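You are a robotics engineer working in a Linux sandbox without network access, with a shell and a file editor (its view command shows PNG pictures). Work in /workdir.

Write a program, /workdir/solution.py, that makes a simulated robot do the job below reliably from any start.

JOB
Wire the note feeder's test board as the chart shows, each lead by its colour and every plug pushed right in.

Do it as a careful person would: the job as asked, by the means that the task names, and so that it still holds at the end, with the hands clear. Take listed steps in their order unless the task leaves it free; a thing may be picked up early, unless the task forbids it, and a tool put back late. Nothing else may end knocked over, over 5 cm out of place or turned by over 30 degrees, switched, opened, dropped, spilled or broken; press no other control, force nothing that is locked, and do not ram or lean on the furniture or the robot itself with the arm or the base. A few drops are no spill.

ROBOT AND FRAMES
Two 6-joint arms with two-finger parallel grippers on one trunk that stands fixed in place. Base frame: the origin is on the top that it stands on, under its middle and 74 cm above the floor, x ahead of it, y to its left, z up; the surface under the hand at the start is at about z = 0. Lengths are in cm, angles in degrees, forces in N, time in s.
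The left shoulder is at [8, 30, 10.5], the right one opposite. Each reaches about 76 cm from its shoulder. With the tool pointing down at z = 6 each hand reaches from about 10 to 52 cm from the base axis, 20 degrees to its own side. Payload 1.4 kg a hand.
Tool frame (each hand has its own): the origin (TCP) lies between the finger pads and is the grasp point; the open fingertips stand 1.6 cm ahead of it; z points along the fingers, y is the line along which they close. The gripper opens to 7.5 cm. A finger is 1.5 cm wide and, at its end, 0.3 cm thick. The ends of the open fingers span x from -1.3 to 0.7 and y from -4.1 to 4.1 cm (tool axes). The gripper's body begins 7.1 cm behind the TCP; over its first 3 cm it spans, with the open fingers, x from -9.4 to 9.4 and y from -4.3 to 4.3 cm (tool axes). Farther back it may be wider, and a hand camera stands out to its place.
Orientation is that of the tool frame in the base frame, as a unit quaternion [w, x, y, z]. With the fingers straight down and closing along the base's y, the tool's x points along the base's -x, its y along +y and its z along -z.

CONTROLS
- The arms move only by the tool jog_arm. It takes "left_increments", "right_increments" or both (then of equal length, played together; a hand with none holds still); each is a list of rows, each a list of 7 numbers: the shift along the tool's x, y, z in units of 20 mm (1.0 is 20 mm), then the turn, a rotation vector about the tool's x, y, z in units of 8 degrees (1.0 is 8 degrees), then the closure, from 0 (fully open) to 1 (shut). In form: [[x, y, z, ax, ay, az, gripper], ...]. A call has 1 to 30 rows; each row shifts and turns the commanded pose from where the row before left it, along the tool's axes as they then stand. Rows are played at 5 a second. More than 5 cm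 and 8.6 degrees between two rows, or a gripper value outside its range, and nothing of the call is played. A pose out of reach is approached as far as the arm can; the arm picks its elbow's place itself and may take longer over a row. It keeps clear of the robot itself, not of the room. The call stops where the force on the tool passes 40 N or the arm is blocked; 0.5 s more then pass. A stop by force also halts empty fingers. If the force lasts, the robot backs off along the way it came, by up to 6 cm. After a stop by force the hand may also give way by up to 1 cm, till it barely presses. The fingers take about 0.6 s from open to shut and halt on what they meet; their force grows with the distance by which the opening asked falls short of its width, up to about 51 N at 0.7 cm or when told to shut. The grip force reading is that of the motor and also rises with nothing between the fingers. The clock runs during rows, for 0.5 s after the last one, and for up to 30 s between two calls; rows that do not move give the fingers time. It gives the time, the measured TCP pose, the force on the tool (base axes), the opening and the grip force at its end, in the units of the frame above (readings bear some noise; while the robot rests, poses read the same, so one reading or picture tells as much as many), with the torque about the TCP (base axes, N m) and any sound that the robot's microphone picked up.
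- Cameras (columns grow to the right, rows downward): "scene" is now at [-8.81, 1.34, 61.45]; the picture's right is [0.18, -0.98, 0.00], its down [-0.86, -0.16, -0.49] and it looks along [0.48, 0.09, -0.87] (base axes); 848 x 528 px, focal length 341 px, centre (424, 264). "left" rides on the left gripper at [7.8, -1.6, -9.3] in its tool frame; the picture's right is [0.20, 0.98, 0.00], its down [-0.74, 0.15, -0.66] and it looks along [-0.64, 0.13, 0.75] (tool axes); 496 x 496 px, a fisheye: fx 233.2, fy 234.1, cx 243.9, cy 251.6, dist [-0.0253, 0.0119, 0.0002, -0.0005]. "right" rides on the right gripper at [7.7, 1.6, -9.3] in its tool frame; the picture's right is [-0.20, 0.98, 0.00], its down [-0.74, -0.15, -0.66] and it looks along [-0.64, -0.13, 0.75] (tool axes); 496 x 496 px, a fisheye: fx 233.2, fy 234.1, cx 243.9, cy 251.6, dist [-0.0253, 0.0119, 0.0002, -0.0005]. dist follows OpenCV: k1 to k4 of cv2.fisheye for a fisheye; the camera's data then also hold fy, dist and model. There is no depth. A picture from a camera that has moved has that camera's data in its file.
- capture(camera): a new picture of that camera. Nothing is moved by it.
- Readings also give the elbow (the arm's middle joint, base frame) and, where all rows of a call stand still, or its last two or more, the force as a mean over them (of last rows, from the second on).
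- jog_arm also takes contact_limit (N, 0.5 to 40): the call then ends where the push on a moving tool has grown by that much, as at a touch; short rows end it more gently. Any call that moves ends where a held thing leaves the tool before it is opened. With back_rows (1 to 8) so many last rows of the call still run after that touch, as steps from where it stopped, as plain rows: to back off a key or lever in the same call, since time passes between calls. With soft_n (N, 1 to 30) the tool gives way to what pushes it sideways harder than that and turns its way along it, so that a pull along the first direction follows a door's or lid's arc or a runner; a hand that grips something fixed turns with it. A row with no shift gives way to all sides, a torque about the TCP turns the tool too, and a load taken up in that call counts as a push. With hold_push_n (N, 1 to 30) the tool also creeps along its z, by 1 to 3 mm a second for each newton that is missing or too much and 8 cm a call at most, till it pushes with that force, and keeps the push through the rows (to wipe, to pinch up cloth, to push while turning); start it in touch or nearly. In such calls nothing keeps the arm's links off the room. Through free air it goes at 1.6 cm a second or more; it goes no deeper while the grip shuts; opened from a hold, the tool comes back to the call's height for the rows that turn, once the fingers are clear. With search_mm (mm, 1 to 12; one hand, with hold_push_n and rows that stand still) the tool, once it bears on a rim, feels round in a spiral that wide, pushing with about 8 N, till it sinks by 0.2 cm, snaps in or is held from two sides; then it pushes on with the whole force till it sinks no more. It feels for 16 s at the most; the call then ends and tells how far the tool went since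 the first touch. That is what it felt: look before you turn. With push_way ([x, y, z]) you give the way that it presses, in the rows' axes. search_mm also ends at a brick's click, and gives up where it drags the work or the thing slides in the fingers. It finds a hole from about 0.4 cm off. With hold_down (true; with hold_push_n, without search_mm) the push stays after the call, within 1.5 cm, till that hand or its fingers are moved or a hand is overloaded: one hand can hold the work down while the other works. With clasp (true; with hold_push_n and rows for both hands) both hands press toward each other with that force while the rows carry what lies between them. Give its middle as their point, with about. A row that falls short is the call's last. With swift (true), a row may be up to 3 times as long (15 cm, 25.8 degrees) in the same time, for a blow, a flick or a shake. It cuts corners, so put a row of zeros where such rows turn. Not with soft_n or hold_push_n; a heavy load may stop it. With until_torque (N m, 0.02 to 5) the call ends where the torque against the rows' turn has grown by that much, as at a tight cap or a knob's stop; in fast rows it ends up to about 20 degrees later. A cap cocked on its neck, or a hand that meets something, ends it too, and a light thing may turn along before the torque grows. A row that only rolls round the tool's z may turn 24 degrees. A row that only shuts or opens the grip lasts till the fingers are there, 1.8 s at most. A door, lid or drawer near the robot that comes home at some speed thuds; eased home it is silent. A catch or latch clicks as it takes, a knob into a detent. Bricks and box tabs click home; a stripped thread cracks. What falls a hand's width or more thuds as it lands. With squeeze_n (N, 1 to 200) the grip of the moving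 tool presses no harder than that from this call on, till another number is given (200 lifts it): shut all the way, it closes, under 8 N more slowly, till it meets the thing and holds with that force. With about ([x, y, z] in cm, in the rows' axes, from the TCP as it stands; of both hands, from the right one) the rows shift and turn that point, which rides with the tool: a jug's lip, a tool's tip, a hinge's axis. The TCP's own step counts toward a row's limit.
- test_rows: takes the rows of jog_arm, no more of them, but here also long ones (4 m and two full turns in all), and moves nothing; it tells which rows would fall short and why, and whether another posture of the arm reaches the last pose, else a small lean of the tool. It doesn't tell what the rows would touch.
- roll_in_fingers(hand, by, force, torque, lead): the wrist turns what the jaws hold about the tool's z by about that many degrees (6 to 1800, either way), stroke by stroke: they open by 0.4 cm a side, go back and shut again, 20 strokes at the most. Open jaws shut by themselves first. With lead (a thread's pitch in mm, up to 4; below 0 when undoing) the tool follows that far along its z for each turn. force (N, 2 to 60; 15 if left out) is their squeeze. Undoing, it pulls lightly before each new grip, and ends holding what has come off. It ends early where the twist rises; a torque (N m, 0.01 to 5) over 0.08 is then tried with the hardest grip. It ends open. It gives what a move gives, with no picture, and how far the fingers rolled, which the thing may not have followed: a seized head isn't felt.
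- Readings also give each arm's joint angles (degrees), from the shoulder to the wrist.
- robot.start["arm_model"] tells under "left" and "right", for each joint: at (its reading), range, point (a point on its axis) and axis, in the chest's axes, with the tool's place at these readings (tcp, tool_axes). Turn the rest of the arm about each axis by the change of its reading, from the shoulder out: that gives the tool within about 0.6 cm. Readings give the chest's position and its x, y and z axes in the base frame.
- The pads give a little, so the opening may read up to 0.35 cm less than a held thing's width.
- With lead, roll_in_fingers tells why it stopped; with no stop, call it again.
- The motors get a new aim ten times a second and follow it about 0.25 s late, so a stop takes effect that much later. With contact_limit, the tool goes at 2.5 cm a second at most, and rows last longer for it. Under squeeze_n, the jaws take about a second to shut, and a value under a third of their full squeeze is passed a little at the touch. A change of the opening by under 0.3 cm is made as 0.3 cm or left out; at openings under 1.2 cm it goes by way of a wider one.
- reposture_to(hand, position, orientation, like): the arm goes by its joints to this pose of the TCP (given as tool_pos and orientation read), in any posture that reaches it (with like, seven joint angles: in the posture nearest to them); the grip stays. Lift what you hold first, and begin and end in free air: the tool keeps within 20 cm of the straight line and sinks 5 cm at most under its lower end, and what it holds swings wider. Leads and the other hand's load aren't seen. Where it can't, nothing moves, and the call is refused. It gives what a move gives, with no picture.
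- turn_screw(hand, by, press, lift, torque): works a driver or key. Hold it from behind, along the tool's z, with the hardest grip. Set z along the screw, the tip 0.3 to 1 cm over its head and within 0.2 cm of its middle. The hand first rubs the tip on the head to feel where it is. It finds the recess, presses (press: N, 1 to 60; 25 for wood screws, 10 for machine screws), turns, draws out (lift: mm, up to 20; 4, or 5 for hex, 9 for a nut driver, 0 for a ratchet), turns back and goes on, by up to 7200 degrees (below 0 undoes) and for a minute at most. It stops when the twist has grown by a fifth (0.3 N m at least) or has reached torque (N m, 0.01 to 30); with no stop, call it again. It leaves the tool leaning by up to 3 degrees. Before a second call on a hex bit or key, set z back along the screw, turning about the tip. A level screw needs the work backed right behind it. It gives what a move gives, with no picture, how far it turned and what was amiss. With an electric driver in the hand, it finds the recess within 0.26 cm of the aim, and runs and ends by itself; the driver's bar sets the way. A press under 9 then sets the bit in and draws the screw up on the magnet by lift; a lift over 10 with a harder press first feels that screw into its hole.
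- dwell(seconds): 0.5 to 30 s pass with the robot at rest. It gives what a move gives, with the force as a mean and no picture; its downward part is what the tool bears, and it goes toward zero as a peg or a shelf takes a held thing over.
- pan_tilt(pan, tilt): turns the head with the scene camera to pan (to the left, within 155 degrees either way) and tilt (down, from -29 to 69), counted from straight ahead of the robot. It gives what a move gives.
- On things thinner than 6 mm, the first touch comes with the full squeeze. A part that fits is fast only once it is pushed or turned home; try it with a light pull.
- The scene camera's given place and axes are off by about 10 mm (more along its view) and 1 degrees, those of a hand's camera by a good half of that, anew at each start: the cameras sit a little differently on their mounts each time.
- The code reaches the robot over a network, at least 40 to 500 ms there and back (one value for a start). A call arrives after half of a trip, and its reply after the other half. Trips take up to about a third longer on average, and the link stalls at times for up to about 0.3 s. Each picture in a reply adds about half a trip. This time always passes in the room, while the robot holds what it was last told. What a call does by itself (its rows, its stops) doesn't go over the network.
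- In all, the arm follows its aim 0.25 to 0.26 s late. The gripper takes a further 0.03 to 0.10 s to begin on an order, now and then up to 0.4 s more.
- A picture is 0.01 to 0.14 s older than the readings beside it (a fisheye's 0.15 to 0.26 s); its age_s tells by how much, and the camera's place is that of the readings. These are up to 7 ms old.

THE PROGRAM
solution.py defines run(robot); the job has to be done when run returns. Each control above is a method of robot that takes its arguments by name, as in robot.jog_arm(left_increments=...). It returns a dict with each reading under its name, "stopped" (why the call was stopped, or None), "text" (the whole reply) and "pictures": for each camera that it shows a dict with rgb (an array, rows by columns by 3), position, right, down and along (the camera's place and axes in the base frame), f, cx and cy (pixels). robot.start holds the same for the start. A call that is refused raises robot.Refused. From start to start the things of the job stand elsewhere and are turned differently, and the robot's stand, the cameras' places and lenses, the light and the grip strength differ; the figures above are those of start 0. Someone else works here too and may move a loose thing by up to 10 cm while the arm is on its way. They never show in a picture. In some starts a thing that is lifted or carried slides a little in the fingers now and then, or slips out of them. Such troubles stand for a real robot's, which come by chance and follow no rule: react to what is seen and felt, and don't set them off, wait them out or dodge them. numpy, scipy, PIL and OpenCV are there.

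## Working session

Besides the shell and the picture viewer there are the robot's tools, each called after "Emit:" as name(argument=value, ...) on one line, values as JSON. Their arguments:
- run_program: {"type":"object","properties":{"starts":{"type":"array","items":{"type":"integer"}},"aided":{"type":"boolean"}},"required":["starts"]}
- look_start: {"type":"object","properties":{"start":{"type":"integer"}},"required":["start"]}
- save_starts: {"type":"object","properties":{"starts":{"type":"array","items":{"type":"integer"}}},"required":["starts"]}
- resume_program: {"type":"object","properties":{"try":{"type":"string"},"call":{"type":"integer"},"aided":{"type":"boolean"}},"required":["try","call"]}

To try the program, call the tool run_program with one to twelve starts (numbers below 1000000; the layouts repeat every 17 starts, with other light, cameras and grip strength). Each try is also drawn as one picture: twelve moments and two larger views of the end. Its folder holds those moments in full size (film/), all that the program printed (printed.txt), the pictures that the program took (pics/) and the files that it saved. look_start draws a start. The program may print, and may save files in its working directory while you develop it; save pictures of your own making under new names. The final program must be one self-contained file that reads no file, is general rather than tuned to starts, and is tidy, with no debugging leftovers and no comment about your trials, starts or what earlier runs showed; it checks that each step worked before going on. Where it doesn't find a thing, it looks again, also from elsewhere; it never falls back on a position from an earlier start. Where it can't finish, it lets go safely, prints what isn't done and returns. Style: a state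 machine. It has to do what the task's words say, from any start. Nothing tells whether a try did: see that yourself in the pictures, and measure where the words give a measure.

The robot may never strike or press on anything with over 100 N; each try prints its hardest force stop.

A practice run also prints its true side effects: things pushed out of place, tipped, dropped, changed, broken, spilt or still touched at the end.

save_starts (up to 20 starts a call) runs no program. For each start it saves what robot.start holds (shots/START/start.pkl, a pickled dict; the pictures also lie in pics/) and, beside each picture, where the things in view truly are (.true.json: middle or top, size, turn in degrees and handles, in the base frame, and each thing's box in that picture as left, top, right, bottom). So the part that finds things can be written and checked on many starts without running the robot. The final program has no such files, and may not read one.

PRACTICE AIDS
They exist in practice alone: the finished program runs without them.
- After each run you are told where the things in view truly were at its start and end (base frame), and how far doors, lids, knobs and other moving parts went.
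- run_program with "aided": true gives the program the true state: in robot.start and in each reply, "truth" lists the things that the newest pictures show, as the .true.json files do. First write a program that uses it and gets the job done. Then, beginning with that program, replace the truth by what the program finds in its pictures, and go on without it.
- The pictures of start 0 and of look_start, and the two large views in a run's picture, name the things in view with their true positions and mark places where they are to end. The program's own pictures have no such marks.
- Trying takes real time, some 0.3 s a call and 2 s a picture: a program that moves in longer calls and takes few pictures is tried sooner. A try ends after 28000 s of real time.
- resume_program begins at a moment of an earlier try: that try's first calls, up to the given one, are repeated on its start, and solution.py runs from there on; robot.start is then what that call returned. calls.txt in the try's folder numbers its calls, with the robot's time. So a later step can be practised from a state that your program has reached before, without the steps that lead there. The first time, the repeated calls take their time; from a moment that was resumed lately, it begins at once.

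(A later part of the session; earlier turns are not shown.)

View /tmp/m.png

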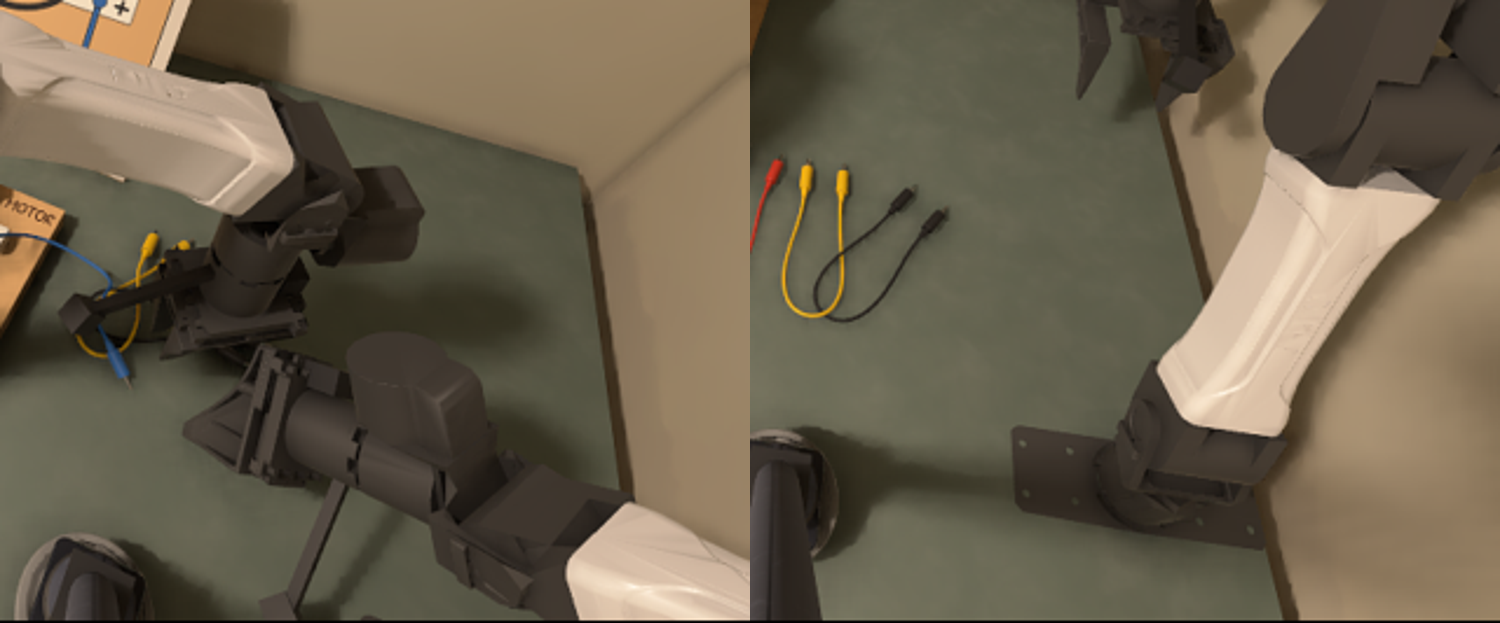

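```bash
cd /workdir && wc -l src/*.py && cat src/a_head.py src/b_arm.py
```

```text
   74 src/a_head.py
  292 src/b_arm.py
  148 src/c_view.py
  175 src/d_board.py
  118 src/e_room.py
  200 src/f_plug.py
  636 src/g_job.py
 1643 total
"""Wire the note feeder's test board as its chart shows.

The left hand picks each plug up from above.  The right hand then holds it by the pin while the
left hand takes it again from behind, and the left hand pushes it into its socket.  Both hand
cameras are first calibrated on the board's sockets.

Lengths are in cm and forces in N.  Angles are in degrees, joint vectors in radians.  World poses
are those of the base frame, with the table top at z = 0.
"""
import functools
import itertools
import math

import cv2
import numpy as np
from scipy import ndimage
from scipy.optimize import least_squares
from scipy.spatial import ConvexHull, cKDTree
from scipy.spatial.transform import Rotation

UP = np.array([0.0, 0.0, 1.0])


class Setback(Exception):
    """A step did not work; the message says what was seen or felt."""


# ---------------------------------------------------------------------------------- geometry

def unit(v):
    v = np.asarray(v, float)
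    return v / np.linalg.norm(v, axis=-1, keepdims=True)


def cosd(angle):
    return math.cos(math.radians(angle))


def sind(angle):
    return math.sin(math.radians(angle))


def heading(yaw, rise=0.0):
    """Unit vector with this compass angle and this rise over the level."""
    return np.array([cosd(yaw) * cosd(rise), sind(yaw) * cosd(rise), sind(rise)])


def yaw_of(v):
    return math.degrees(math.atan2(v[1], v[0]))


def turn(rotvec):
    return cv2.Rodrigues(np.asarray(rotvec, float))[0]


def rotvec(R):
    return Rotation.from_matrix(R).as_rotvec()


def frame(z, x):
    """Axes with this z, and x as near to the given one as can be."""
    z = unit(z)
    x = unit(x - np.dot(x, z) * z)
    return np.column_stack([x, np.cross(z, x), z])


def at_height(point, z):
    return np.array([point[0], point[1], z])


def ramp(value, low, high):
    return np.clip((value - low) / (high - low), 0.0, 1.0)


# -------------------------------------------------------------------------------------- arms

JOINTS = [0, 1, 3, 4, 5, 6]                       # the readings list one joint that never moves
JOINT_STIFFNESS = np.array([80.0, 80, 80, 10, 10, 10])          # N m per radian
JOINT_FRICTION = np.radians([0.3, 0.5, 0.5, 0.6, 0.5, 0.5])     # how far a motor trails its command
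JOINT_PLAY = np.radians([0.15, 0.04, 0.04, 0.05, 0.07, 0.06])   # how far a link trails its motor
JOINT_SAG = np.array([0, 0.6, 0.2, 0.6, 0.7, 0.2])              # degrees with the hand's weight ...
SAG_LEVER = np.array([1, 40, 40, 15, 10, 4])                    # ... this far from the joint
HAND_MASS_CENTRE = np.array([-4.0, 0, -12])
FULL_OPENING = 7.5
FINGER_APEX = np.array([0.57, 0.0, 1.55])         # the corner of a tip that its camera sees foremost ...
APEX_INSET = 0.17                                 # ... lies this far behind the pad


@functools.lru_cache
def hand_points(opening):
    """Points of the tool frame that outline fingers, gripper body, wrist and camera."""
    y = opening / 2
    flare = min(y + 2.5, 4.3)
    lines = [[(0.6, y + 0.3, 1.6), (1, y + 0.9, -1.8), (1.3, y + 2.8, -5.5), (0.5, 4.3, -7.1), (0, 4, -19)],
             [(-0.6, y + 0.3, 1.6), (-4, y + 1.5, -2.8), (-8.3, flare, -4.5), (-9.4, 4.3, -7.1), (-8, 4, -19)],
             [(0, y, 1.6), (-4, y, -2.8), (-8.3, min(y, 1), -4.5), (-9.4, 1, -7.1)],
             [(-4, y + 1.5, -2.8), (-4.5, 4.6, -6), (-4.5, 4.6, -19)],
             [(0.5, 1, -9), (6.4, 1, -8), (9.2, 1, -8), (9.2, 1, -10.8)],
             [(6.4, 2.8, -8), (9.2, 2.8, -8), (9.2, 2.8, -10.8)]]
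    side = np.vstack([np.linspace(a, b, 2 + int(math.dist(a, b) / 1.5))
                      for line in lines for a, b in zip(line, line[1:])])
    return np.vstack([side, side * (1, -1, 1)])


def box(xs, ys, zs):
    return np.array(list(itertools.product(xs, ys, zs)), float)


def gripper_solids(opening):
    """The two fingers and the gripper's body as convex solids in the tool frame."""
    tip, waist, root = box((-0.55, 0.6), (0, 0.3), [1.55]), box((-3, 0.9), (0, 1.0), [-1.8]), box((-6, 1.2), (0, 2.8), [-5.6])
    return [(np.vstack(part) + (0, opening / 2, 0)) * (1, side, 1) for part in ((tip, waist), (waist, root))
            for side in (1, -1)] + [box((-9.4, 1.0), (-4.6, 4.6), (-5.6, -20))]


class Chain:
    """One arm's kinematics as its motors report them."""

    def __init__(self, model, chest, chest_axes):
        axes = np.array(chest_axes).T
        self.home = np.radians(model["at"])[JOINTS]
        self.range = np.radians(model["range"])[JOINTS]
        self.points = np.array(model["point"])[JOINTS] @ axes.T + chest
        self.axes = unit(np.array(model["axis"])[JOINTS] @ axes.T)
        self.cross = np.cross(np.eye(3), self.axes[:, None])
        self.tcp = axes @ model["tcp"] + chest
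        self.tool = Rotation.from_matrix(axes @ np.array(model["tool_axes"]).T).as_matrix()

    def links(self, q):
        """Tool position and axes, joint places and axes, for one joint vector or a stack of them."""
        angles = (q - self.home)[..., None, None]
        turns = np.eye(3) + np.sin(angles) * self.cross + (1 - np.cos(angles)) * (self.cross @ self.cross)
        R, t, points, axes = np.broadcast_to(np.eye(3), (*q.shape[:-1], 3, 3)), np.zeros(3), [], []
        for i, (point, axis) in enumerate(zip(self.points, self.axes)):
            points.append(R @ point + t)
            axes.append(R @ axis)
            R = R @ turns[..., i, :, :]
            t = points[-1] - R @ point
        return R @ self.tcp + t, R @ self.tool, np.stack(points, -2), np.stack(axes, -2)

    def forward(self, q):
        return self.links(q)[:2]

    def levers(self, q, point, force):
        """Torque on each joint of a force at this point of the tool frame."""
        p, R, points, axes = self.links(q)
        return (axes * np.cross((p + R @ point)[..., None, :] - points, force)).sum(-1)

    def inverse(self, p, R, q):
        """The joint angles near q that give this pose, or None."""
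        weight = np.array([1, 1, 1, 15, 15, 15.0])
        for _ in range(30):
            here, tool, points, axes = self.links(q)
            error = weight * np.r_[p - here, cv2.Rodrigues(R @ tool.T)[0].ravel()]
            if np.linalg.norm(error) < 0.005:
                return q
            J = weight[:, None] * np.vstack([np.cross(axes, here - points).T, axes.T])
            step = J.T @ np.linalg.solve(J @ J.T + 0.3 * np.eye(6), error)
            q = q + step * min(1.0, 0.5 / np.abs(step).max())
        return None

    def margin(self, q):
        """Degrees to the nearest joint limit."""
        return np.degrees(np.minimum(q - self.range[:, 0], self.range[:, 1] - q).min(-1))


class Arm:
    """One arm: its readings, its calibration and the commands sent to it."""

    # Calibration vector: camera shift and turn, joint offsets, shift and turn of the base, sag.
    SPREAD = np.array([0.7] * 3 + [1.0] * 3 + [1.5] * 6 + [0.7, 0.7, 0.3] + [0.3] * 3 + [0.3] * 5)

    def __init__(self, robot, name):
        start = robot.start
        self.robot, self.name = robot, name
        self.chain = Chain(start["arm_model"][name], start["chest position"], start["chest axes"])
        self.base = at_height(self.chain.points[0], 0.0)
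        self.errors = np.zeros(len(self.SPREAD))
        self.q = self.chain.home
        self.read(start)
        self.aim = self.reading
        self.opening = FULL_OPENING
        self.load = None                          # the plug that the hand holds, in the tool frame
        p, R = self.chain.forward(self.reading)
        camera = View(start["pictures"][name])
        self.mount = R.T @ (camera.p - p), R.T @ camera.R

    def read(self, reply):
        w, x, y, z = reply[self.name + "_orientation"]
        coarse = np.radians(reply[self.name + "_joint angles"])[JOINTS]
        fine = self.chain.inverse(np.array(reply[self.name + "_tool_pos"]),
                                  Rotation.from_quat([x, y, z, w]).as_matrix(), coarse)
        self.track(coarse if fine is None else fine)
        self.width = reply[self.name + "_width"]
        self.force = np.array(reply[self.name + "_force"])

    def track(self, reading):
        """The links follow their motors once the play is taken up."""
        self.reading, self.q = reading, np.clip(self.q, reading - JOINT_PLAY, reading + JOINT_PLAY)

    def bends(self, q):
        """How far the joints truly stand from q: their offsets and their sag under the hand's weight."""
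        sag = (JOINT_SAG + np.r_[0, self.errors[18:]]) / SAG_LEVER
        return np.radians(self.errors[6:12] + sag * self.chain.levers(q, HAND_MASS_CENTRE, -UP))

    def base_pose(self):
        R = turn(np.radians(self.errors[15:18]))
        return self.base + self.errors[12:15] - R @ self.base, R

    def pose(self, q=None):
        """Where the tool truly is at these joint readings (by default the present ones)."""
        q = self.q if q is None else q
        p, R = self.chain.forward(q + self.bends(q))
        shift, tilt = self.base_pose()
        return p @ tilt.T + shift, tilt @ R

    def camera_pose(self, q):
        p, R = self.pose(q)
        return p + R @ (self.mount[0] + self.errors[:3]), R @ turn(np.radians(self.errors[3:6])) @ self.mount[1]

    def place(self, point):
        """A point of the tool frame in the world."""
        p, R = self.pose()
        return p + R @ point

    def outline(self, q=None, opening=None):
        """The hand's outline points in the world, for one joint vector or a stack of them."""
        p, R = self.pose(q)
        points = hand_points(self.opening if opening is None else opening)
        if self.load:
            points = np.vstack([points, self.load.tip])
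        return p[..., None, :] + points @ np.swapaxes(R, -1, -2)

    def solve(self, p, R, near=None, margin=2.0):
        """Joint readings at which the tool truly has this pose, or None."""
        shift, tilt = self.base_pose()
        p, R = tilt.T @ (p - shift), tilt.T @ R
        if near is None:
            near = self.chain.home.copy()
            bearing = math.radians(yaw_of(p - 17 * R[:, 2] - self.base))
            near[0] = bearing * self.chain.axes[0, 2]
            twist = self.chain.forward(near)[1].T @ R
            near[5] -= math.atan2(twist[1, 0] - twist[0, 1], twist[0, 0] + twist[1, 1])
        q = self.chain.inverse(p, R, near)
        if q is None:
            return None
        q = (q - self.bends(q - self.bends(q)) + math.pi) % (2 * math.pi) - math.pi
        return q if self.chain.margin(q) >= margin else None

    def posture(self, p, R, near=None):
        """Joint readings for a pose that has to be reached."""
        q = self.solve(p, R, near, margin=0.5)
        if q is None:
            raise Setback(f"the {self.name} arm cannot reach {np.round(p, 1)}")
        return q

    def need(self, p, R):
        """Joint readings for a pose close to the present one."""
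        return self.posture(p, R, self.q)

    def give(self, q, force):
        """How far beyond q the joints must be commanded for the held pin to exert this force."""
        return self.chain.levers(q, self.load.tip, force) / 100 / JOINT_STIFFNESS

    def rows(self, path, speed):
        """jog_arm rows that take the commanded pose through these joint vectors."""
        rows, last = [], self.aim
        for goal in path:
            count = 1
            while True:
                poses = [self.chain.forward(last + (goal - last) * i / count) for i in range(count + 1)]
                steps = np.array([[*(Ra.T @ (b - a) / 2), *(np.degrees(rotvec(Ra.T @ Rb)) / 8)]
                                  for (a, Ra), (b, Rb) in zip(poses, poses[1:])])
                load = max(np.linalg.norm(steps[:, :3], axis=1).max() * 10 / speed,
                           np.linalg.norm(steps[:, 3:], axis=1).max())
                if load <= 1:
                    break
                count = int(count * load) + 1
            rows += steps.tolist()
            last = goal
        return rows

    def send(self, rows, **options):
        """Play the rows; False if the arm was stopped or fell short."""
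        closure = 1 - self.opening / FULL_OPENING
        for i in range(0, len(rows), 30):
            part = [[*map(float, row), float(closure)] for row in rows[i:i + 30]]
            reply = self.robot.jog_arm(**{self.name + "_increments": part}, **options)
            self.read(reply)
            if reply["stopped"] or any("out of reach" in key for key in reply):
                self.aim = self.reading
                return False
        return True

    def follow(self, path, speed=14.0, rest=1, **options):
        """Command these joint vectors in turn, at so many cm a second; False if stopped."""
        rows = self.rows(path, speed) + [[0.0] * 6] * rest
        self.aim = path[-1]
        return self.send(rows, **options)

    def lead(self, q, start):
        """The command that brings the joints from start to q against their friction."""
        return q + (JOINT_FRICTION + JOINT_PLAY) * np.clip((q - start) / math.radians(0.25), -1, 1)

    def go(self, q, via=(), **options):
        """Move through free air to q; where the joints end up tells if the commanded pose has drifted."""
        start = via[-1] if len(via) else self.q
        if not self.follow([*via, self.lead(q, start)], **options):
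            raise Setback(f"the {self.name} arm was stopped on its way")
        self.aim = self.aim + 0.12 * np.clip(self.q - q, -0.015, 0.015) * (np.abs(q - start) > 0.05)

    def slide(self, p, R, speed=6.0, rest=2):
        """Move straight to this pose."""
        here = self.pose()[0]
        goal, via = self.need(p, R), []
        if math.dist(here, p) > 3:
            via = [self.need((here + p) / 2, self.pose((self.q + goal) / 2)[1])]
        self.go(goal, via, speed=speed, rest=rest)

    def settle(self, p, R, within=0.1):
        """Move straight to this pose and work off what friction leaves of the way."""
        self.slide(p, R)
        goal = self.need(p, R)
        for _ in range(3):
            if math.dist(self.pose()[0], p) < within:
                break
            short = goal - self.q
            onward = np.abs(self.aim - self.reading) > 0.4 * JOINT_FRICTION
            onward &= np.sign(self.aim - self.reading) == np.sign(short)
            aim = np.where(onward, self.aim + short, goal + (0.85 * JOINT_FRICTION + JOINT_PLAY) * np.sign(short))
            self.follow([np.where(np.abs(short) > np.radians([0.06, 0.06, 0.08, 0.12, 0.12, 0.4]), aim, self.aim)], rest=2)
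            note("      settle", np.degrees(short), np.degrees(goal - self.q), self.pose()[0] - p)  #D

    def withdraw(self, distance, way=None):
        """Move the hand straight back, or along way, as far toward this distance as the arm can."""
        p, R = self.pose()
        for share in (1.0, 0.7, 0.4):
            goal = p + share * distance * (-R[:, 2] if way is None else way)
            if self.solve(goal, R, self.q, margin=0.5) is not None:
                return self.slide(goal, R, speed=8.0, rest=0)

    def wait(self):
        """Come to rest and take new readings."""
        self.send([[0.0] * 6])

    def grip(self, opening):
        self.opening = opening
        self.wait()

    def let_go(self, opening=2.4, distance=4.0):
        self.grip(opening)
        self.load = None
        self.withdraw(distance)

    @property
    def holds(self):
        return self.load is not None and self.width > 0.1

    def look(self):
        return View(self.robot.capture(camera=self.name)["pictures"][self.name], self)

    def solids(self):
        p, R = self.pose()
        return [p + solid @ R.T for solid in gripper_solids(self.width)]
```

```bash
cd /workdir && cat src/e_room.py
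```

```text
# -------------------------------------------------------------------------- room and travel

# What stands on the board, as (u, v, half size along u, half size along v, top).
FIXTURES = ([(0, 0, *BOARD_HALF, BOARD_TOP), (-8.3, 7.7, 3, 2.2, 5), (7.8, 7.7, 4, 2.2, 6.1),
             (-8.3, -7.5, 2, 1.8, 5), (8, -7.5, 2, 2, 5)]
            + [(u, v, *BLOCK_HALF, BLOCK_TOP) for u, v in BLOCKS])
FIXTURE_COLOURS = [("blue", "black"), ("yellow", "black"), ("red", "black"), ("black",)]
SEATED_TOP = 8.4
CORD_TOP = 11.0
LEASH = 22.0                                      # how far from a seated plug the lead's other one may be carried


class Room:
    """What the hands have to keep clear of, and ways for them to travel."""

    def __init__(self, board, chart, arms):
        self.board, self.chart = board, chart
        self.posts = [(np.zeros(2), 6.0, 70.0)] + [(arm.base[:2], 7.0, 18.0) for arm in arms]
        self.seated = {}                          # socket name: colour of the plug in it
        self.leash = None                         # where the held plug's cord is anchored, if it is
        self.other_hand = None                    # search tree of the hand that stands still nearby
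        self.random = np.random.default_rng(0)

    def fixed_clearance(self, points):
        """Distance from each point to the chart, the wall behind it and the robot's posts."""
        u, v, z = np.moveaxis(self.chart.local(points), -1, 0)
        gaps = [np.maximum(np.maximum(abs(u) - 22, 0.9 * (0.45 * z - v) - 1.5), z - 28), 17 - v]
        gaps += [np.maximum(np.linalg.norm(points[..., :2] - axis, axis=-1) - radius, z - top)
                 for axis, radius, top in self.posts]
        return np.min(gaps, 0)

    def clearance(self, points, cords=False, but=None):
        """Distance from each point to the nearest obstacle, but for the plug in one socket; with cords, those too."""
        size = (2.5, 2.5, CORD_TOP) if cords else (0.6, 0.6, SEATED_TOP)
        plugs = [(*SOCKETS[name], *size) for name in self.seated if name != but]
        u, v, z = np.moveaxis(self.board.local(points), -1, 0)
        gaps = [np.maximum(np.maximum(abs(u - bu) - du, abs(v - bv) - dv), z - top)
                for bu, bv, du, dv, top in FIXTURES + plugs]
        return np.min([z, self.fixed_clearance(points), *gaps], 0)

    def anchor(self, colour):
        """Where the cord of this colour rises from a seated plug, if it does."""
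        return next((at_height(self.board.socket(name), SEATED_TOP) for name, tint in self.seated.items() if tint == colour), None)

    def may_lie_at(self, point, colour):
        """Whether a loose plug of this colour can be at this point."""
        anchor = self.anchor(colour)
        return (min(math.dist(point[:2], axis) for axis, _, _ in self.posts) > 11
                and (anchor is None or math.dist(point, anchor) < CORD_LENGTH + 3))

    def rest_on_ground(self, plug):
        """Take in that a plug whose front is seen about as low as it can lie does lie there."""
        place, radius = (PLUG_TIP, 0.15) if plug.axis[2] < -0.3 else (PLUG_FACE, PLUG_RADIUS)
        lowest = radius + (BOARD_TOP if self.board.beyond(plug.at(place)) < 0 else 0.0)
        return plug.learn(place, UP, lowest * UP, 0.1) if plug.at(place)[2] < lowest + 0.4 else plug

    def follow_board(self, view):
        """Whether this view shows that the board has been moved; if so, its new pose is taken over."""
        board = self.board
        seen, score = locate_board(view, board.centre, 13, board.yaw + np.arange(-30, 31, 1.5))
        _, unmoved = locate_board(view, board.centre, 0.6, board.yaw + np.arange(-1, 2))
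        note("    board", score, unmoved, seen and board.local(seen.centre))  #D
        if score > 1.2 * unmoved + 0.03:
            self.board = seen
        return self.board is not board

    def slack(self, arm, q, gap):
        """Room to spare beyond gap at these joint vectors, the leash included."""
        points = arm.outline(q)
        spare = self.clearance(points, cords=True).min(-1) - gap
        if self.other_hand:
            spare = np.minimum(spare, self.other_hand.query(points, distance_upper_bound=9)[0].min(-1) - gap)
        if self.leash is not None and arm.load:
            p, R = arm.pose(q)
            spare = np.minimum(spare, LEASH - np.linalg.norm(p + R @ arm.load.rear - self.leash, axis=-1))
        return spare

    def route(self, arm, goal, gap=2.5):
        """Joint vectors by way of which the arm gets to goal without touching anything."""
        def passable(path):
            q = np.vstack([np.linspace(a, b, 3 + int(np.abs(b - a).max() / 0.07)) for a, b in zip(path, path[1:])])
            near_end = [np.abs(q - end).max(1) / 0.1 + min(0.0, self.slack(arm, end, gap)) for end in (path[0], goal)]
            return (self.slack(arm, q, gap) >= np.minimum(0.0, np.min(near_end, 0)) - 0.3).all()

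        if passable([arm.q, goal]):
            return []
        for spread, stops in itertools.product((0.12, 0.25, 0.45), ([0.5], [0.2, 0.8])):
            along = arm.q + np.outer(stops, goal - arm.q)
            ways = along + self.random.normal(0, spread, (150, 1, 6))
            ways = ways[(arm.chain.margin(ways) > 3).all(1) & (self.slack(arm, ways, gap) > 0).all(1)]
            for way in sorted(ways, key=lambda way: np.abs(way - along).sum())[:25]:
                if passable([arm.q, *way, goal]):
                    return list(way)
        raise Setback(f"no free way for the {arm.name} arm")

    def travel(self, arm, goal, beside=None, **options):
        """Take the arm to goal, keeping clear also of the arm that stands beside it."""
        self.other_hand = beside and cKDTree(beside.outline())
        try:
            arm.go(goal, self.route(arm, goal), **options)
        finally:
            self.other_hand = None

    def viewpoints(self, arm, target, near, far):
        """Joint vectors that give the hand camera a free view of target, and the lines of sight."""
        low, high = np.radians([(-40, -40, 20, -40, 35, -112), (40, 75, 150, 84, 145, 112)])
        q = self.random.uniform(low, high, (30000, 6))
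        q[:, 0] += math.radians(yaw_of(target - arm.base)) * arm.chain.axes[0, 2]
        p, R = arm.camera_pose(q)
        sight, distance = unit(target - p), np.linalg.norm(target - p, axis=1)
        local = np.einsum("ni,nij->nj", sight, R)
        good = (near < distance) & (distance < far) & (local[:, 1] < -0.25) & (local[:, 2] > cosd(42))
        good &= sight[:, 2] < -0.55
        q, sight = q[good][:400], sight[good][:400]
        good = self.slack(arm, q, 3.0) > 0
        return q[good], sight[good]
```

```bash
cd /workdir && sed -n 1,330p src/g_job.py
```

```text
# ----------------------------------------------------------------------------------- the job

def top_grasp(way, lean, pitch=0.0):
    """A plug with this pitch across the tips of a leaning hand, its pin toward the camera (way 1) or not (way -1)."""
    axis = np.array([way * cosd(lean - pitch), 0, sind(lean - pitch)])
    return Plug(np.array([-0.1, 0, 0.95 + 0.5 * abs(sind(lean))]) + 0.8 * axis, axis)


def pin_is_free(grasp):
    """Whether a hand that holds a plug like this leaves the other hand room to take the pin."""
    return grasp.axis[2] > sind(-5 if grasp.axis[0] < 0 else -17)


REAR_GRASP = Plug((0.19, 0, 1.2), (cosd(62), 0, sind(62)))
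PIN_GRASP = Plug((0.42, 0, 3.28), (-sind(10), 0, -cosd(10)))
BODY_WIDTHS = (0.85, 1.3)                         # readings of a hand that has shut on a plug's body ...
PIN_WIDTHS = (0.1, 0.6)                           # ... and on its pin
PIN_LENGTH = PLUG_TIP - PLUG_FACE
HOME_GAP = 0.3                                    # a plug that is seen higher over its block is not home
PUSHES = (25, 30, 33)                             # N, for the first and the further tries at one socket
MOST_SETBACKS, MOST_STEPS = 30, 400

# Places to search for plugs, in the board's frame.
SEARCH_PLACES = [(30, 3), (-30, 8), (42, 8), (0, 0), (28, -10), (-26, -6), (13, 0), (-13, 0), (28, 17),
                 (-40, 14), (46, -6), (0, 14), (0, -14), (-42, -2), (-26, 20), (56, 6), (42, 22)]

# Where to aim the pin in turn, from the hole's middle: away from the camera, and sideways.
PECKS = [(0, 0), (0, 0), (-0.1, 0), (0.1, 0), (-0.2, 0), (0, 0.1), (0, -0.1), (0.2, 0)]


class Job:
    """The state machine: each state is a method that returns the next one.

    survey, calibrate and plan come once.  Each plug then goes through find, pick, present, clamp,
    regrasp, approach, insert, seat and check; inspect ends the job.  A setback leads to recover.
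    """

    def __init__(self, robot):
        self.robot = robot
        self.left, self.right = Arm(robot, "left"), Arm(robot, "right")
        self.room = None
        self.wiring = {}                          # colour: its two sockets
        self.lying = {}                           # colour: its loose plugs as last seen
        self.todo = None                          # colours, one entry for each plug still to go in
        self.pushes = dict.fromkeys(SOCKETS, 0)   # how often a plug has been pushed into each socket
        self.home = set()                         # sockets whose plugs have been seen right in
        self.unchecked = []                       # sockets that have yet to be looked at once more
        self.failures = 0                         # setbacks with the plug in work
        self.again = None                         # the state to try again with the plug still in the hand
        self.colour = self.socket = None          # the plug in work and where it is to go
        self.plug = None                          # its pose in the world while it is clamped or stands
        self.trailing = None                      # where the lead's other plug lies, if that is loose too
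        self.station = None                       # centre, axis and upward side of the plug at the handover
        self.closing = None                       # the line along which the left hand closes at the socket
        self.hole = None                          # the socket's middle as the left camera sees it

    def run(self):
        state, setbacks = self.survey, 0
        for _ in range(MOST_STEPS):
            note("STATE", state.__name__, self.colour, self.socket, "call", self.robot.n, "t", self.robot.clock)  #D
            checkpoint(self, state)  #D
            try:
                state = state()
            except (Setback, self.robot.Refused) as trouble:
                print(f"{state.__name__}: {trouble}")
                note("SETBACK", state.__name__, trouble)  #D
                state, setbacks, self.failures = self.recover, setbacks + 1, self.failures + 1
            if state is None or setbacks > MOST_SETBACKS:
                break
        self.finish()

    # ---- things that many states do

    def other(self, arm):
        return self.right if arm is self.left else self.left

    def park(self, arm, withdraw=False):
        """Take the hand out of the way, unless it is there; with withdraw it first opens and draws back."""
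        q = arm.chain.home + (0, -0.3, 0.15, 0, 0, 0)
        q[0] = math.radians(55 if arm is self.left else -10) * arm.chain.axes[0, 2]
        if self.room is None:
            arm.go(q)
        elif np.abs(arm.q - q).max() > 0.1:
            if withdraw:
                arm.let_go()
            self.room.travel(arm, q, self.other(arm), speed=20.0, rest=0)

    def keeper(self):
        """The hand that holds the plug, if one does."""
        return next((arm for arm in (self.left, self.right) if arm.holds), None)

    def chance(self):
        """A random cost that grows with the setbacks, so that a step is not tried the same way for ever."""
        return self.room.random.uniform(0, self.failures)

    def sight(self, arm, plug, screens=()):
        """What is known of the plug after another look with this hand's camera."""
        seen = observe(arm.look(), self.colour, plug, screens)
        if seen is None:
            raise Setback(f"the {arm.name} camera does not show the {self.colour} plug where it was")
        note("    belief", arm.name, seen.centre, seen.axis, "truth", true_plug(self, seen))  #D
        return seen

    def take_body(self, arm, plug):
        """Shut the hand on the body of this plug."""
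        opening = arm.opening
        arm.grip(0.0)
        width = arm.width
        if not BODY_WIDTHS[0] < width < BODY_WIDTHS[1]:
            arm.grip(opening)
            raise Setback(f"the {arm.name} hand shut to {width:.1f} cm, not on a plug's body")
        arm.load = plug.into(*arm.pose()).loosen(0.12, 4).loosen(0.5, 10, np.array([0.0, 1, 0]))
        arm.load.between_pads()

    def check_load(self, arm):
        """See that the plug is still in the fingers, and how it sits; gives the picture."""
        arm.wait()
        if not BODY_WIDTHS[0] < arm.width < BODY_WIDTHS[1]:
            raise Setback(f"the {self.colour} plug is no longer in the {arm.name} hand")
        view = arm.look()
        beliefs = [arm.load.copy().loosen(shift, swing).between_pads() for shift, swing in ((0.1, 3), (0.5, 20))]
        near, wide = (observe(view, self.colour, belief.out_of(*arm.pose())) for belief in beliefs)
        seen = wide if near is None or wide and wide.quality > 1.3 * near.quality else near
        if seen is None:
            raise Setback(f"the {self.colour} plug is not seen in the {arm.name} hand")
        arm.load = seen.into(*arm.pose())
        note("    load", arm.load.centre, yaw_of(arm.load.axis[[0, 2]]), arm.load.axis[1], "width", arm.width, "quality", near and near.quality, wide and wide.quality)  #D
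        return view

    def crowding(self, place, reach):
        """How far the other loose leads come within reach of this place."""
        points = [plug.at(along) for colour in set(self.todo) - {self.colour}
                  for plug in self.lying.get(colour, []) for along in (1.5, 0, -1.5, -5, -9)]
        return max([0.0] + [reach - math.dist(place, point) for point in points])

    # ---- getting to know the place

    def survey(self):
        """Read the chart and find the board with the head's camera."""
        for arm in (self.left, self.right):
            arm.opening = 4.0
            self.park(arm)
        for pan, tilt in ((25, 50), (15, 55), (35, 45), (0, 50), (25, 62), (-25, 50)):
            self.robot.pan_tilt(pan=pan, tilt=tilt)
            view = View(self.robot.capture(camera="scene")["pictures"]["scene"])
            chart = read_chart(view)
            board, score = locate_board(view, np.array([32.0, 15, 0]), 45, range(-180, 0, 3))
            if chart and score > 0.45:
                self.wiring, foot = chart
                self.room = Room(board, foot, (self.left, self.right))
                return self.calibrate
        raise Setback("the chart and the board are not both in view")

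    def calibrate(self):
        """Look at the sockets from many postures with each hand, and fit the arms' errors to them."""
        room = self.room
        for arm, u, count in ((self.left, 0, 14), (self.right, 6, 12)):
            self.park(self.other(arm))
            arm.errors = np.zeros_like(arm.errors)
            postures, _ = room.viewpoints(arm, room.board.point(u, 0, BLOCK_TOP), 17, 33)
            if len(postures) < count:
                raise Setback(f"the {arm.name} hand has no view of the board")
            chosen = [postures[0]]
            while len(chosen) < count:
                apart = np.linalg.norm((postures[:, None] - chosen) * (2, 1, 1, 1, 1.5, 0.7), axis=2).min(1)
                chosen.append(postures[apart.argmax()])
            views = []
            while chosen:
                room.travel(arm, chosen.pop(np.abs(chosen - arm.q).max(1).argmin()), rest=3)
                views.append(arm.look())
            seen_before = room.board.centre
            room.board = fit_arm(arm, views, room.board, arm is self.left)
            room.chart.centre += room.board.centre - seen_before
        return self.plan

    def look_over(self, place):
        """Look down on this place with a hand that can; notes the loose plugs and gives their colours."""
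        for steepness, arm in itertools.product((0.9, 0.7), (self.left, self.right)):
            postures, sights = self.room.viewpoints(arm, place, 19, 29)
            if len(postures) and sights[:, 2].min() < -steepness:
                break
        else:
            return []
        self.park(self.other(arm))
        self.room.travel(arm, postures[(np.abs(postures - arm.q).max(1) / 15 + sights[:, 2]).argmin()], rest=3)
        view, colours = arm.look(), []
        for colour in set(self.todo or self.wiring):
            plugs = [plug.loosen(1.0, 0, unit(plug.centre - view.p)) for plug in spot_plugs(view, colour, self.room)]
            if plugs:
                self.lying[colour] = plugs[:1 if self.room.anchor(colour) is not None else 2]
                colours.append(colour)
        note("  look_over", arm.name, place, view.tag, {c: [(p.centre.round(1).tolist(), round(float(p.quality), 2)) for p in self.lying[c]] for c in colours})  #D
        return colours

    def plan(self):
        """Order the work: leads on the right first, from the board outward; tight loops are closed last."""
        board = self.room.board
        for u, v in SEARCH_PLACES:
            if len(self.lying) < len(self.wiring):
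                self.look_over(board.point(u, v))
        place = {colour: board.local(self.lying[colour][0].centre)[0] if colour in self.lying else -math.inf
                 for colour in self.wiring}
        order = sorted(place, key=lambda colour: (place[colour] < 0, abs(place[colour])))
        looped = [colour for colour in order if math.dist(*(SOCKETS[name] for name in self.wiring[colour])) < 10]
        self.todo = [colour for colour in order for _ in range(1 if colour in looped else 2)] + looped
        note("  plan", self.todo)  #D
        return self.find

    # ---- picking a plug up

    def find(self):
        """Look for the next plug, first where it was last; one that keeps failing is left till later."""
        if not self.todo:
            return self.inspect
        if self.failures > 5:
            self.todo, self.failures = sorted(self.todo, key=self.todo[0].__eq__), 0
        self.colour = self.todo[0]
        anchor = self.room.leash = self.room.anchor(self.colour)
        places = [self.room.board.point(u, v) for u, v in SEARCH_PLACES]
        if self.colour in self.lying:
            last = at_height(np.mean([plug.centre for plug in self.lying[self.colour]], 0), 0)
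            places = [last] + sorted(places, key=lambda place: math.dist(place, last))
        for place in places:
            if (anchor is None or math.dist(place, anchor) < CORD_LENGTH + 8) and self.colour in self.look_over(place):
                return self.pick
        raise Setback(f"no loose {self.colour} plug is to be seen")

    def grasps(self, arm, plug, ways=(1, -1)):
        """The ways in which this hand can take the plug from above, as (cost, way, grasp)."""
        side, pitch = unit(np.cross(UP, plug.axis)), math.degrees(math.asin(plug.axis[2]))
        for way, lean in itertools.product(ways, (-30, -22, -12, 0, 8, 16, 24, 31)):
            grasp = top_grasp(way, lean, pitch)
            p, R = holding(grasp, plug.centre, plug.axis, -way * side)
            postures = [arm.solve(p - back * R[:, 2], R, margin=2) for back in (-0.4, 4.5)]
            if all(q is not None for q in postures):
                points, tips = arm.outline(postures[0], 2.2), hand_points(2.2)[:, 2] > 0
                points[tips, 2] = points[tips, 2].clip(plug.at(-0.8)[2] + 0.3)
                room = self.room.clearance(points).min()
                if room > 0.1:
                    detour = arm is self.right or not pin_is_free(grasp)
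                    yield abs(lean - 6 - pitch / 4) / 12 + 0.4 * way + 3 * max(0.0, 0.8 - room) + 10 * detour, way, grasp

    def pick(self):
        """Take the plug across its body; the right hand only fetches what the left cannot reach."""
        plugs = self.lying[self.colour]
        options = [(cost + self.crowding(plug.at(-0.8), 2.5) + self.chance(), arm, plug, way, grasp)
                   for arm in (self.left, self.right) for plug in plugs for cost, way, grasp in self.grasps(arm, plug)]
        if not options:
            raise Setback(f"neither hand can get at the {self.colour} plug")
        _, arm, plug, way, grasp = min(options, key=lambda option: option[0])
        note("  pick", arm.name, plug.centre, plug.axis, way, yaw_of(grasp.axis[[0, 2]]), "cost", _)  #D
        rest = [other.centre for other in plugs if other is not plug] + [plug.at(-8)]
        self.trailing = rest[0] if self.room.leash is None else None

        def pose(back):
            p, R = holding(grasp, plug.centre, plug.axis, -way * unit(np.cross(UP, plug.axis)))
            return p - back * R[:, 2], R

        self.park(self.other(arm))
        arm.opening = 2.2
        self.room.travel(arm, arm.posture(*pose(4.5)), rest=3)
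        for back in (1.8, 0.9):
            plug = self.room.rest_on_ground(self.sight(arm, plug.loosen(0.25, 4)))
            _, _, grasp = min(self.grasps(arm, plug, [way]), key=lambda option: option[0], default=(0, way, grasp))
            arm.settle(*pose(back), within=0.2)
        arm.slide(*pose(-0.3))
        note("    down", arm.pose()[0] - pose(0)[0], arm.force)  #D
        self.take_body(arm, plug)
        self.again = self.present if arm is self.left else self.fetch
        arm.withdraw(4.0)
        self.check_load(arm)
        return self.again

    def fetch(self):
        """Lay the held plug on a free spot of the table, where the left hand can take it well."""
        arm, room = self.keeper(), self.room
        if arm is None:
            return self.find
        load = arm.load
        height = max(FINGER_APEX[2], load.tip[2], load.rear[2]) + 0.7
        spots = [room.board.point(u, v) for u in (-32, -26, 26, 32) for v in range(-10, 15, 4)]
        for spot in sorted(spots, key=lambda spot: self.crowding(spot, 8) + abs(math.dist(spot, self.left.base) - 36) / 3
                           + math.dist(spot, arm.pose()[0]) / 10 + self.chance()):
            turns = [frame(-UP, heading(yaw)) for yaw in range(0, 360, 30)]
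            for R in sorted(turns, key=lambda R: (self.left.base - spot) @ R @ load.axis):
                low, high = (arm.solve(at_height(spot, z), R, margin=5) for z in (height, height + 7))
                if low is not None and high is not None and room.slack(arm, high, 2.5) > -1:
                    room.travel(arm, high, self.other(arm), speed=10.0)
                    arm.go(low, speed=6.0)
                    self.lying[self.colour] = [load.out_of(*arm.pose())]
                    arm.let_go()
                    return self.find
        raise Setback("there is no free spot to lay the plug down")

    # ---- carrying

    def aloft(self, place):
        """A posture with the left hand at this place, as near to upright as it can be there."""
        arm = self.left
        outward = unit(at_height(place, 0) - arm.base)
        for lean in range(0, 120, 10):
            R = frame(sind(lean) * outward - cosd(lean) * UP, -cosd(lean) * outward - sind(lean) * UP)
            q = arm.solve(place, R, margin=5)
            if q is not None:
                return q
        raise Setback("the left arm cannot lift the lead")

    def bring_trailing_end(self, side):
        """Lift the whole lead and lay its loose end down on this side of the board, unless it lies there."""
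        board, arm = self.room.board, self.left
        if self.trailing is None or side * board.local(self.trailing)[0] > BOARD_HALF[0]:
            return
        spot = min((board.point(side * 28, v) for v in range(-8, 9, 2)),
                   key=lambda spot: self.crowding(spot, 10) + 0.3 * abs(math.dist(spot, arm.base) - 35))
        note("  swing", self.trailing, spot)  #D
        inward = -side * board.axes[:, 0]
        self.room.travel(arm, self.aloft(at_height(self.trailing, 25)))
        arm.go(self.aloft(at_height(spot, 47)), [self.aloft(at_height(self.trailing, 47))], rest=8)
        arm.go(self.aloft(at_height(spot + 9 * inward, 21)), [self.aloft(at_height(spot + inward, 33))], speed=8.0)
        self.trailing = spot

    # ---- taking the plug again from behind

    def handover_poses(self, centre, axis, up):
        """Tool poses at the handover: left showing the pin, left from behind, right on the pin."""
        side = np.cross(up, axis)
        return (holding(self.left.load, centre, axis, -np.sign(self.left.load.axis[0]) * side),
                holding(REAR_GRASP, centre, axis, -side), holding(PIN_GRASP, centre, axis, up))

    def handover_fits(self, *station):
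```

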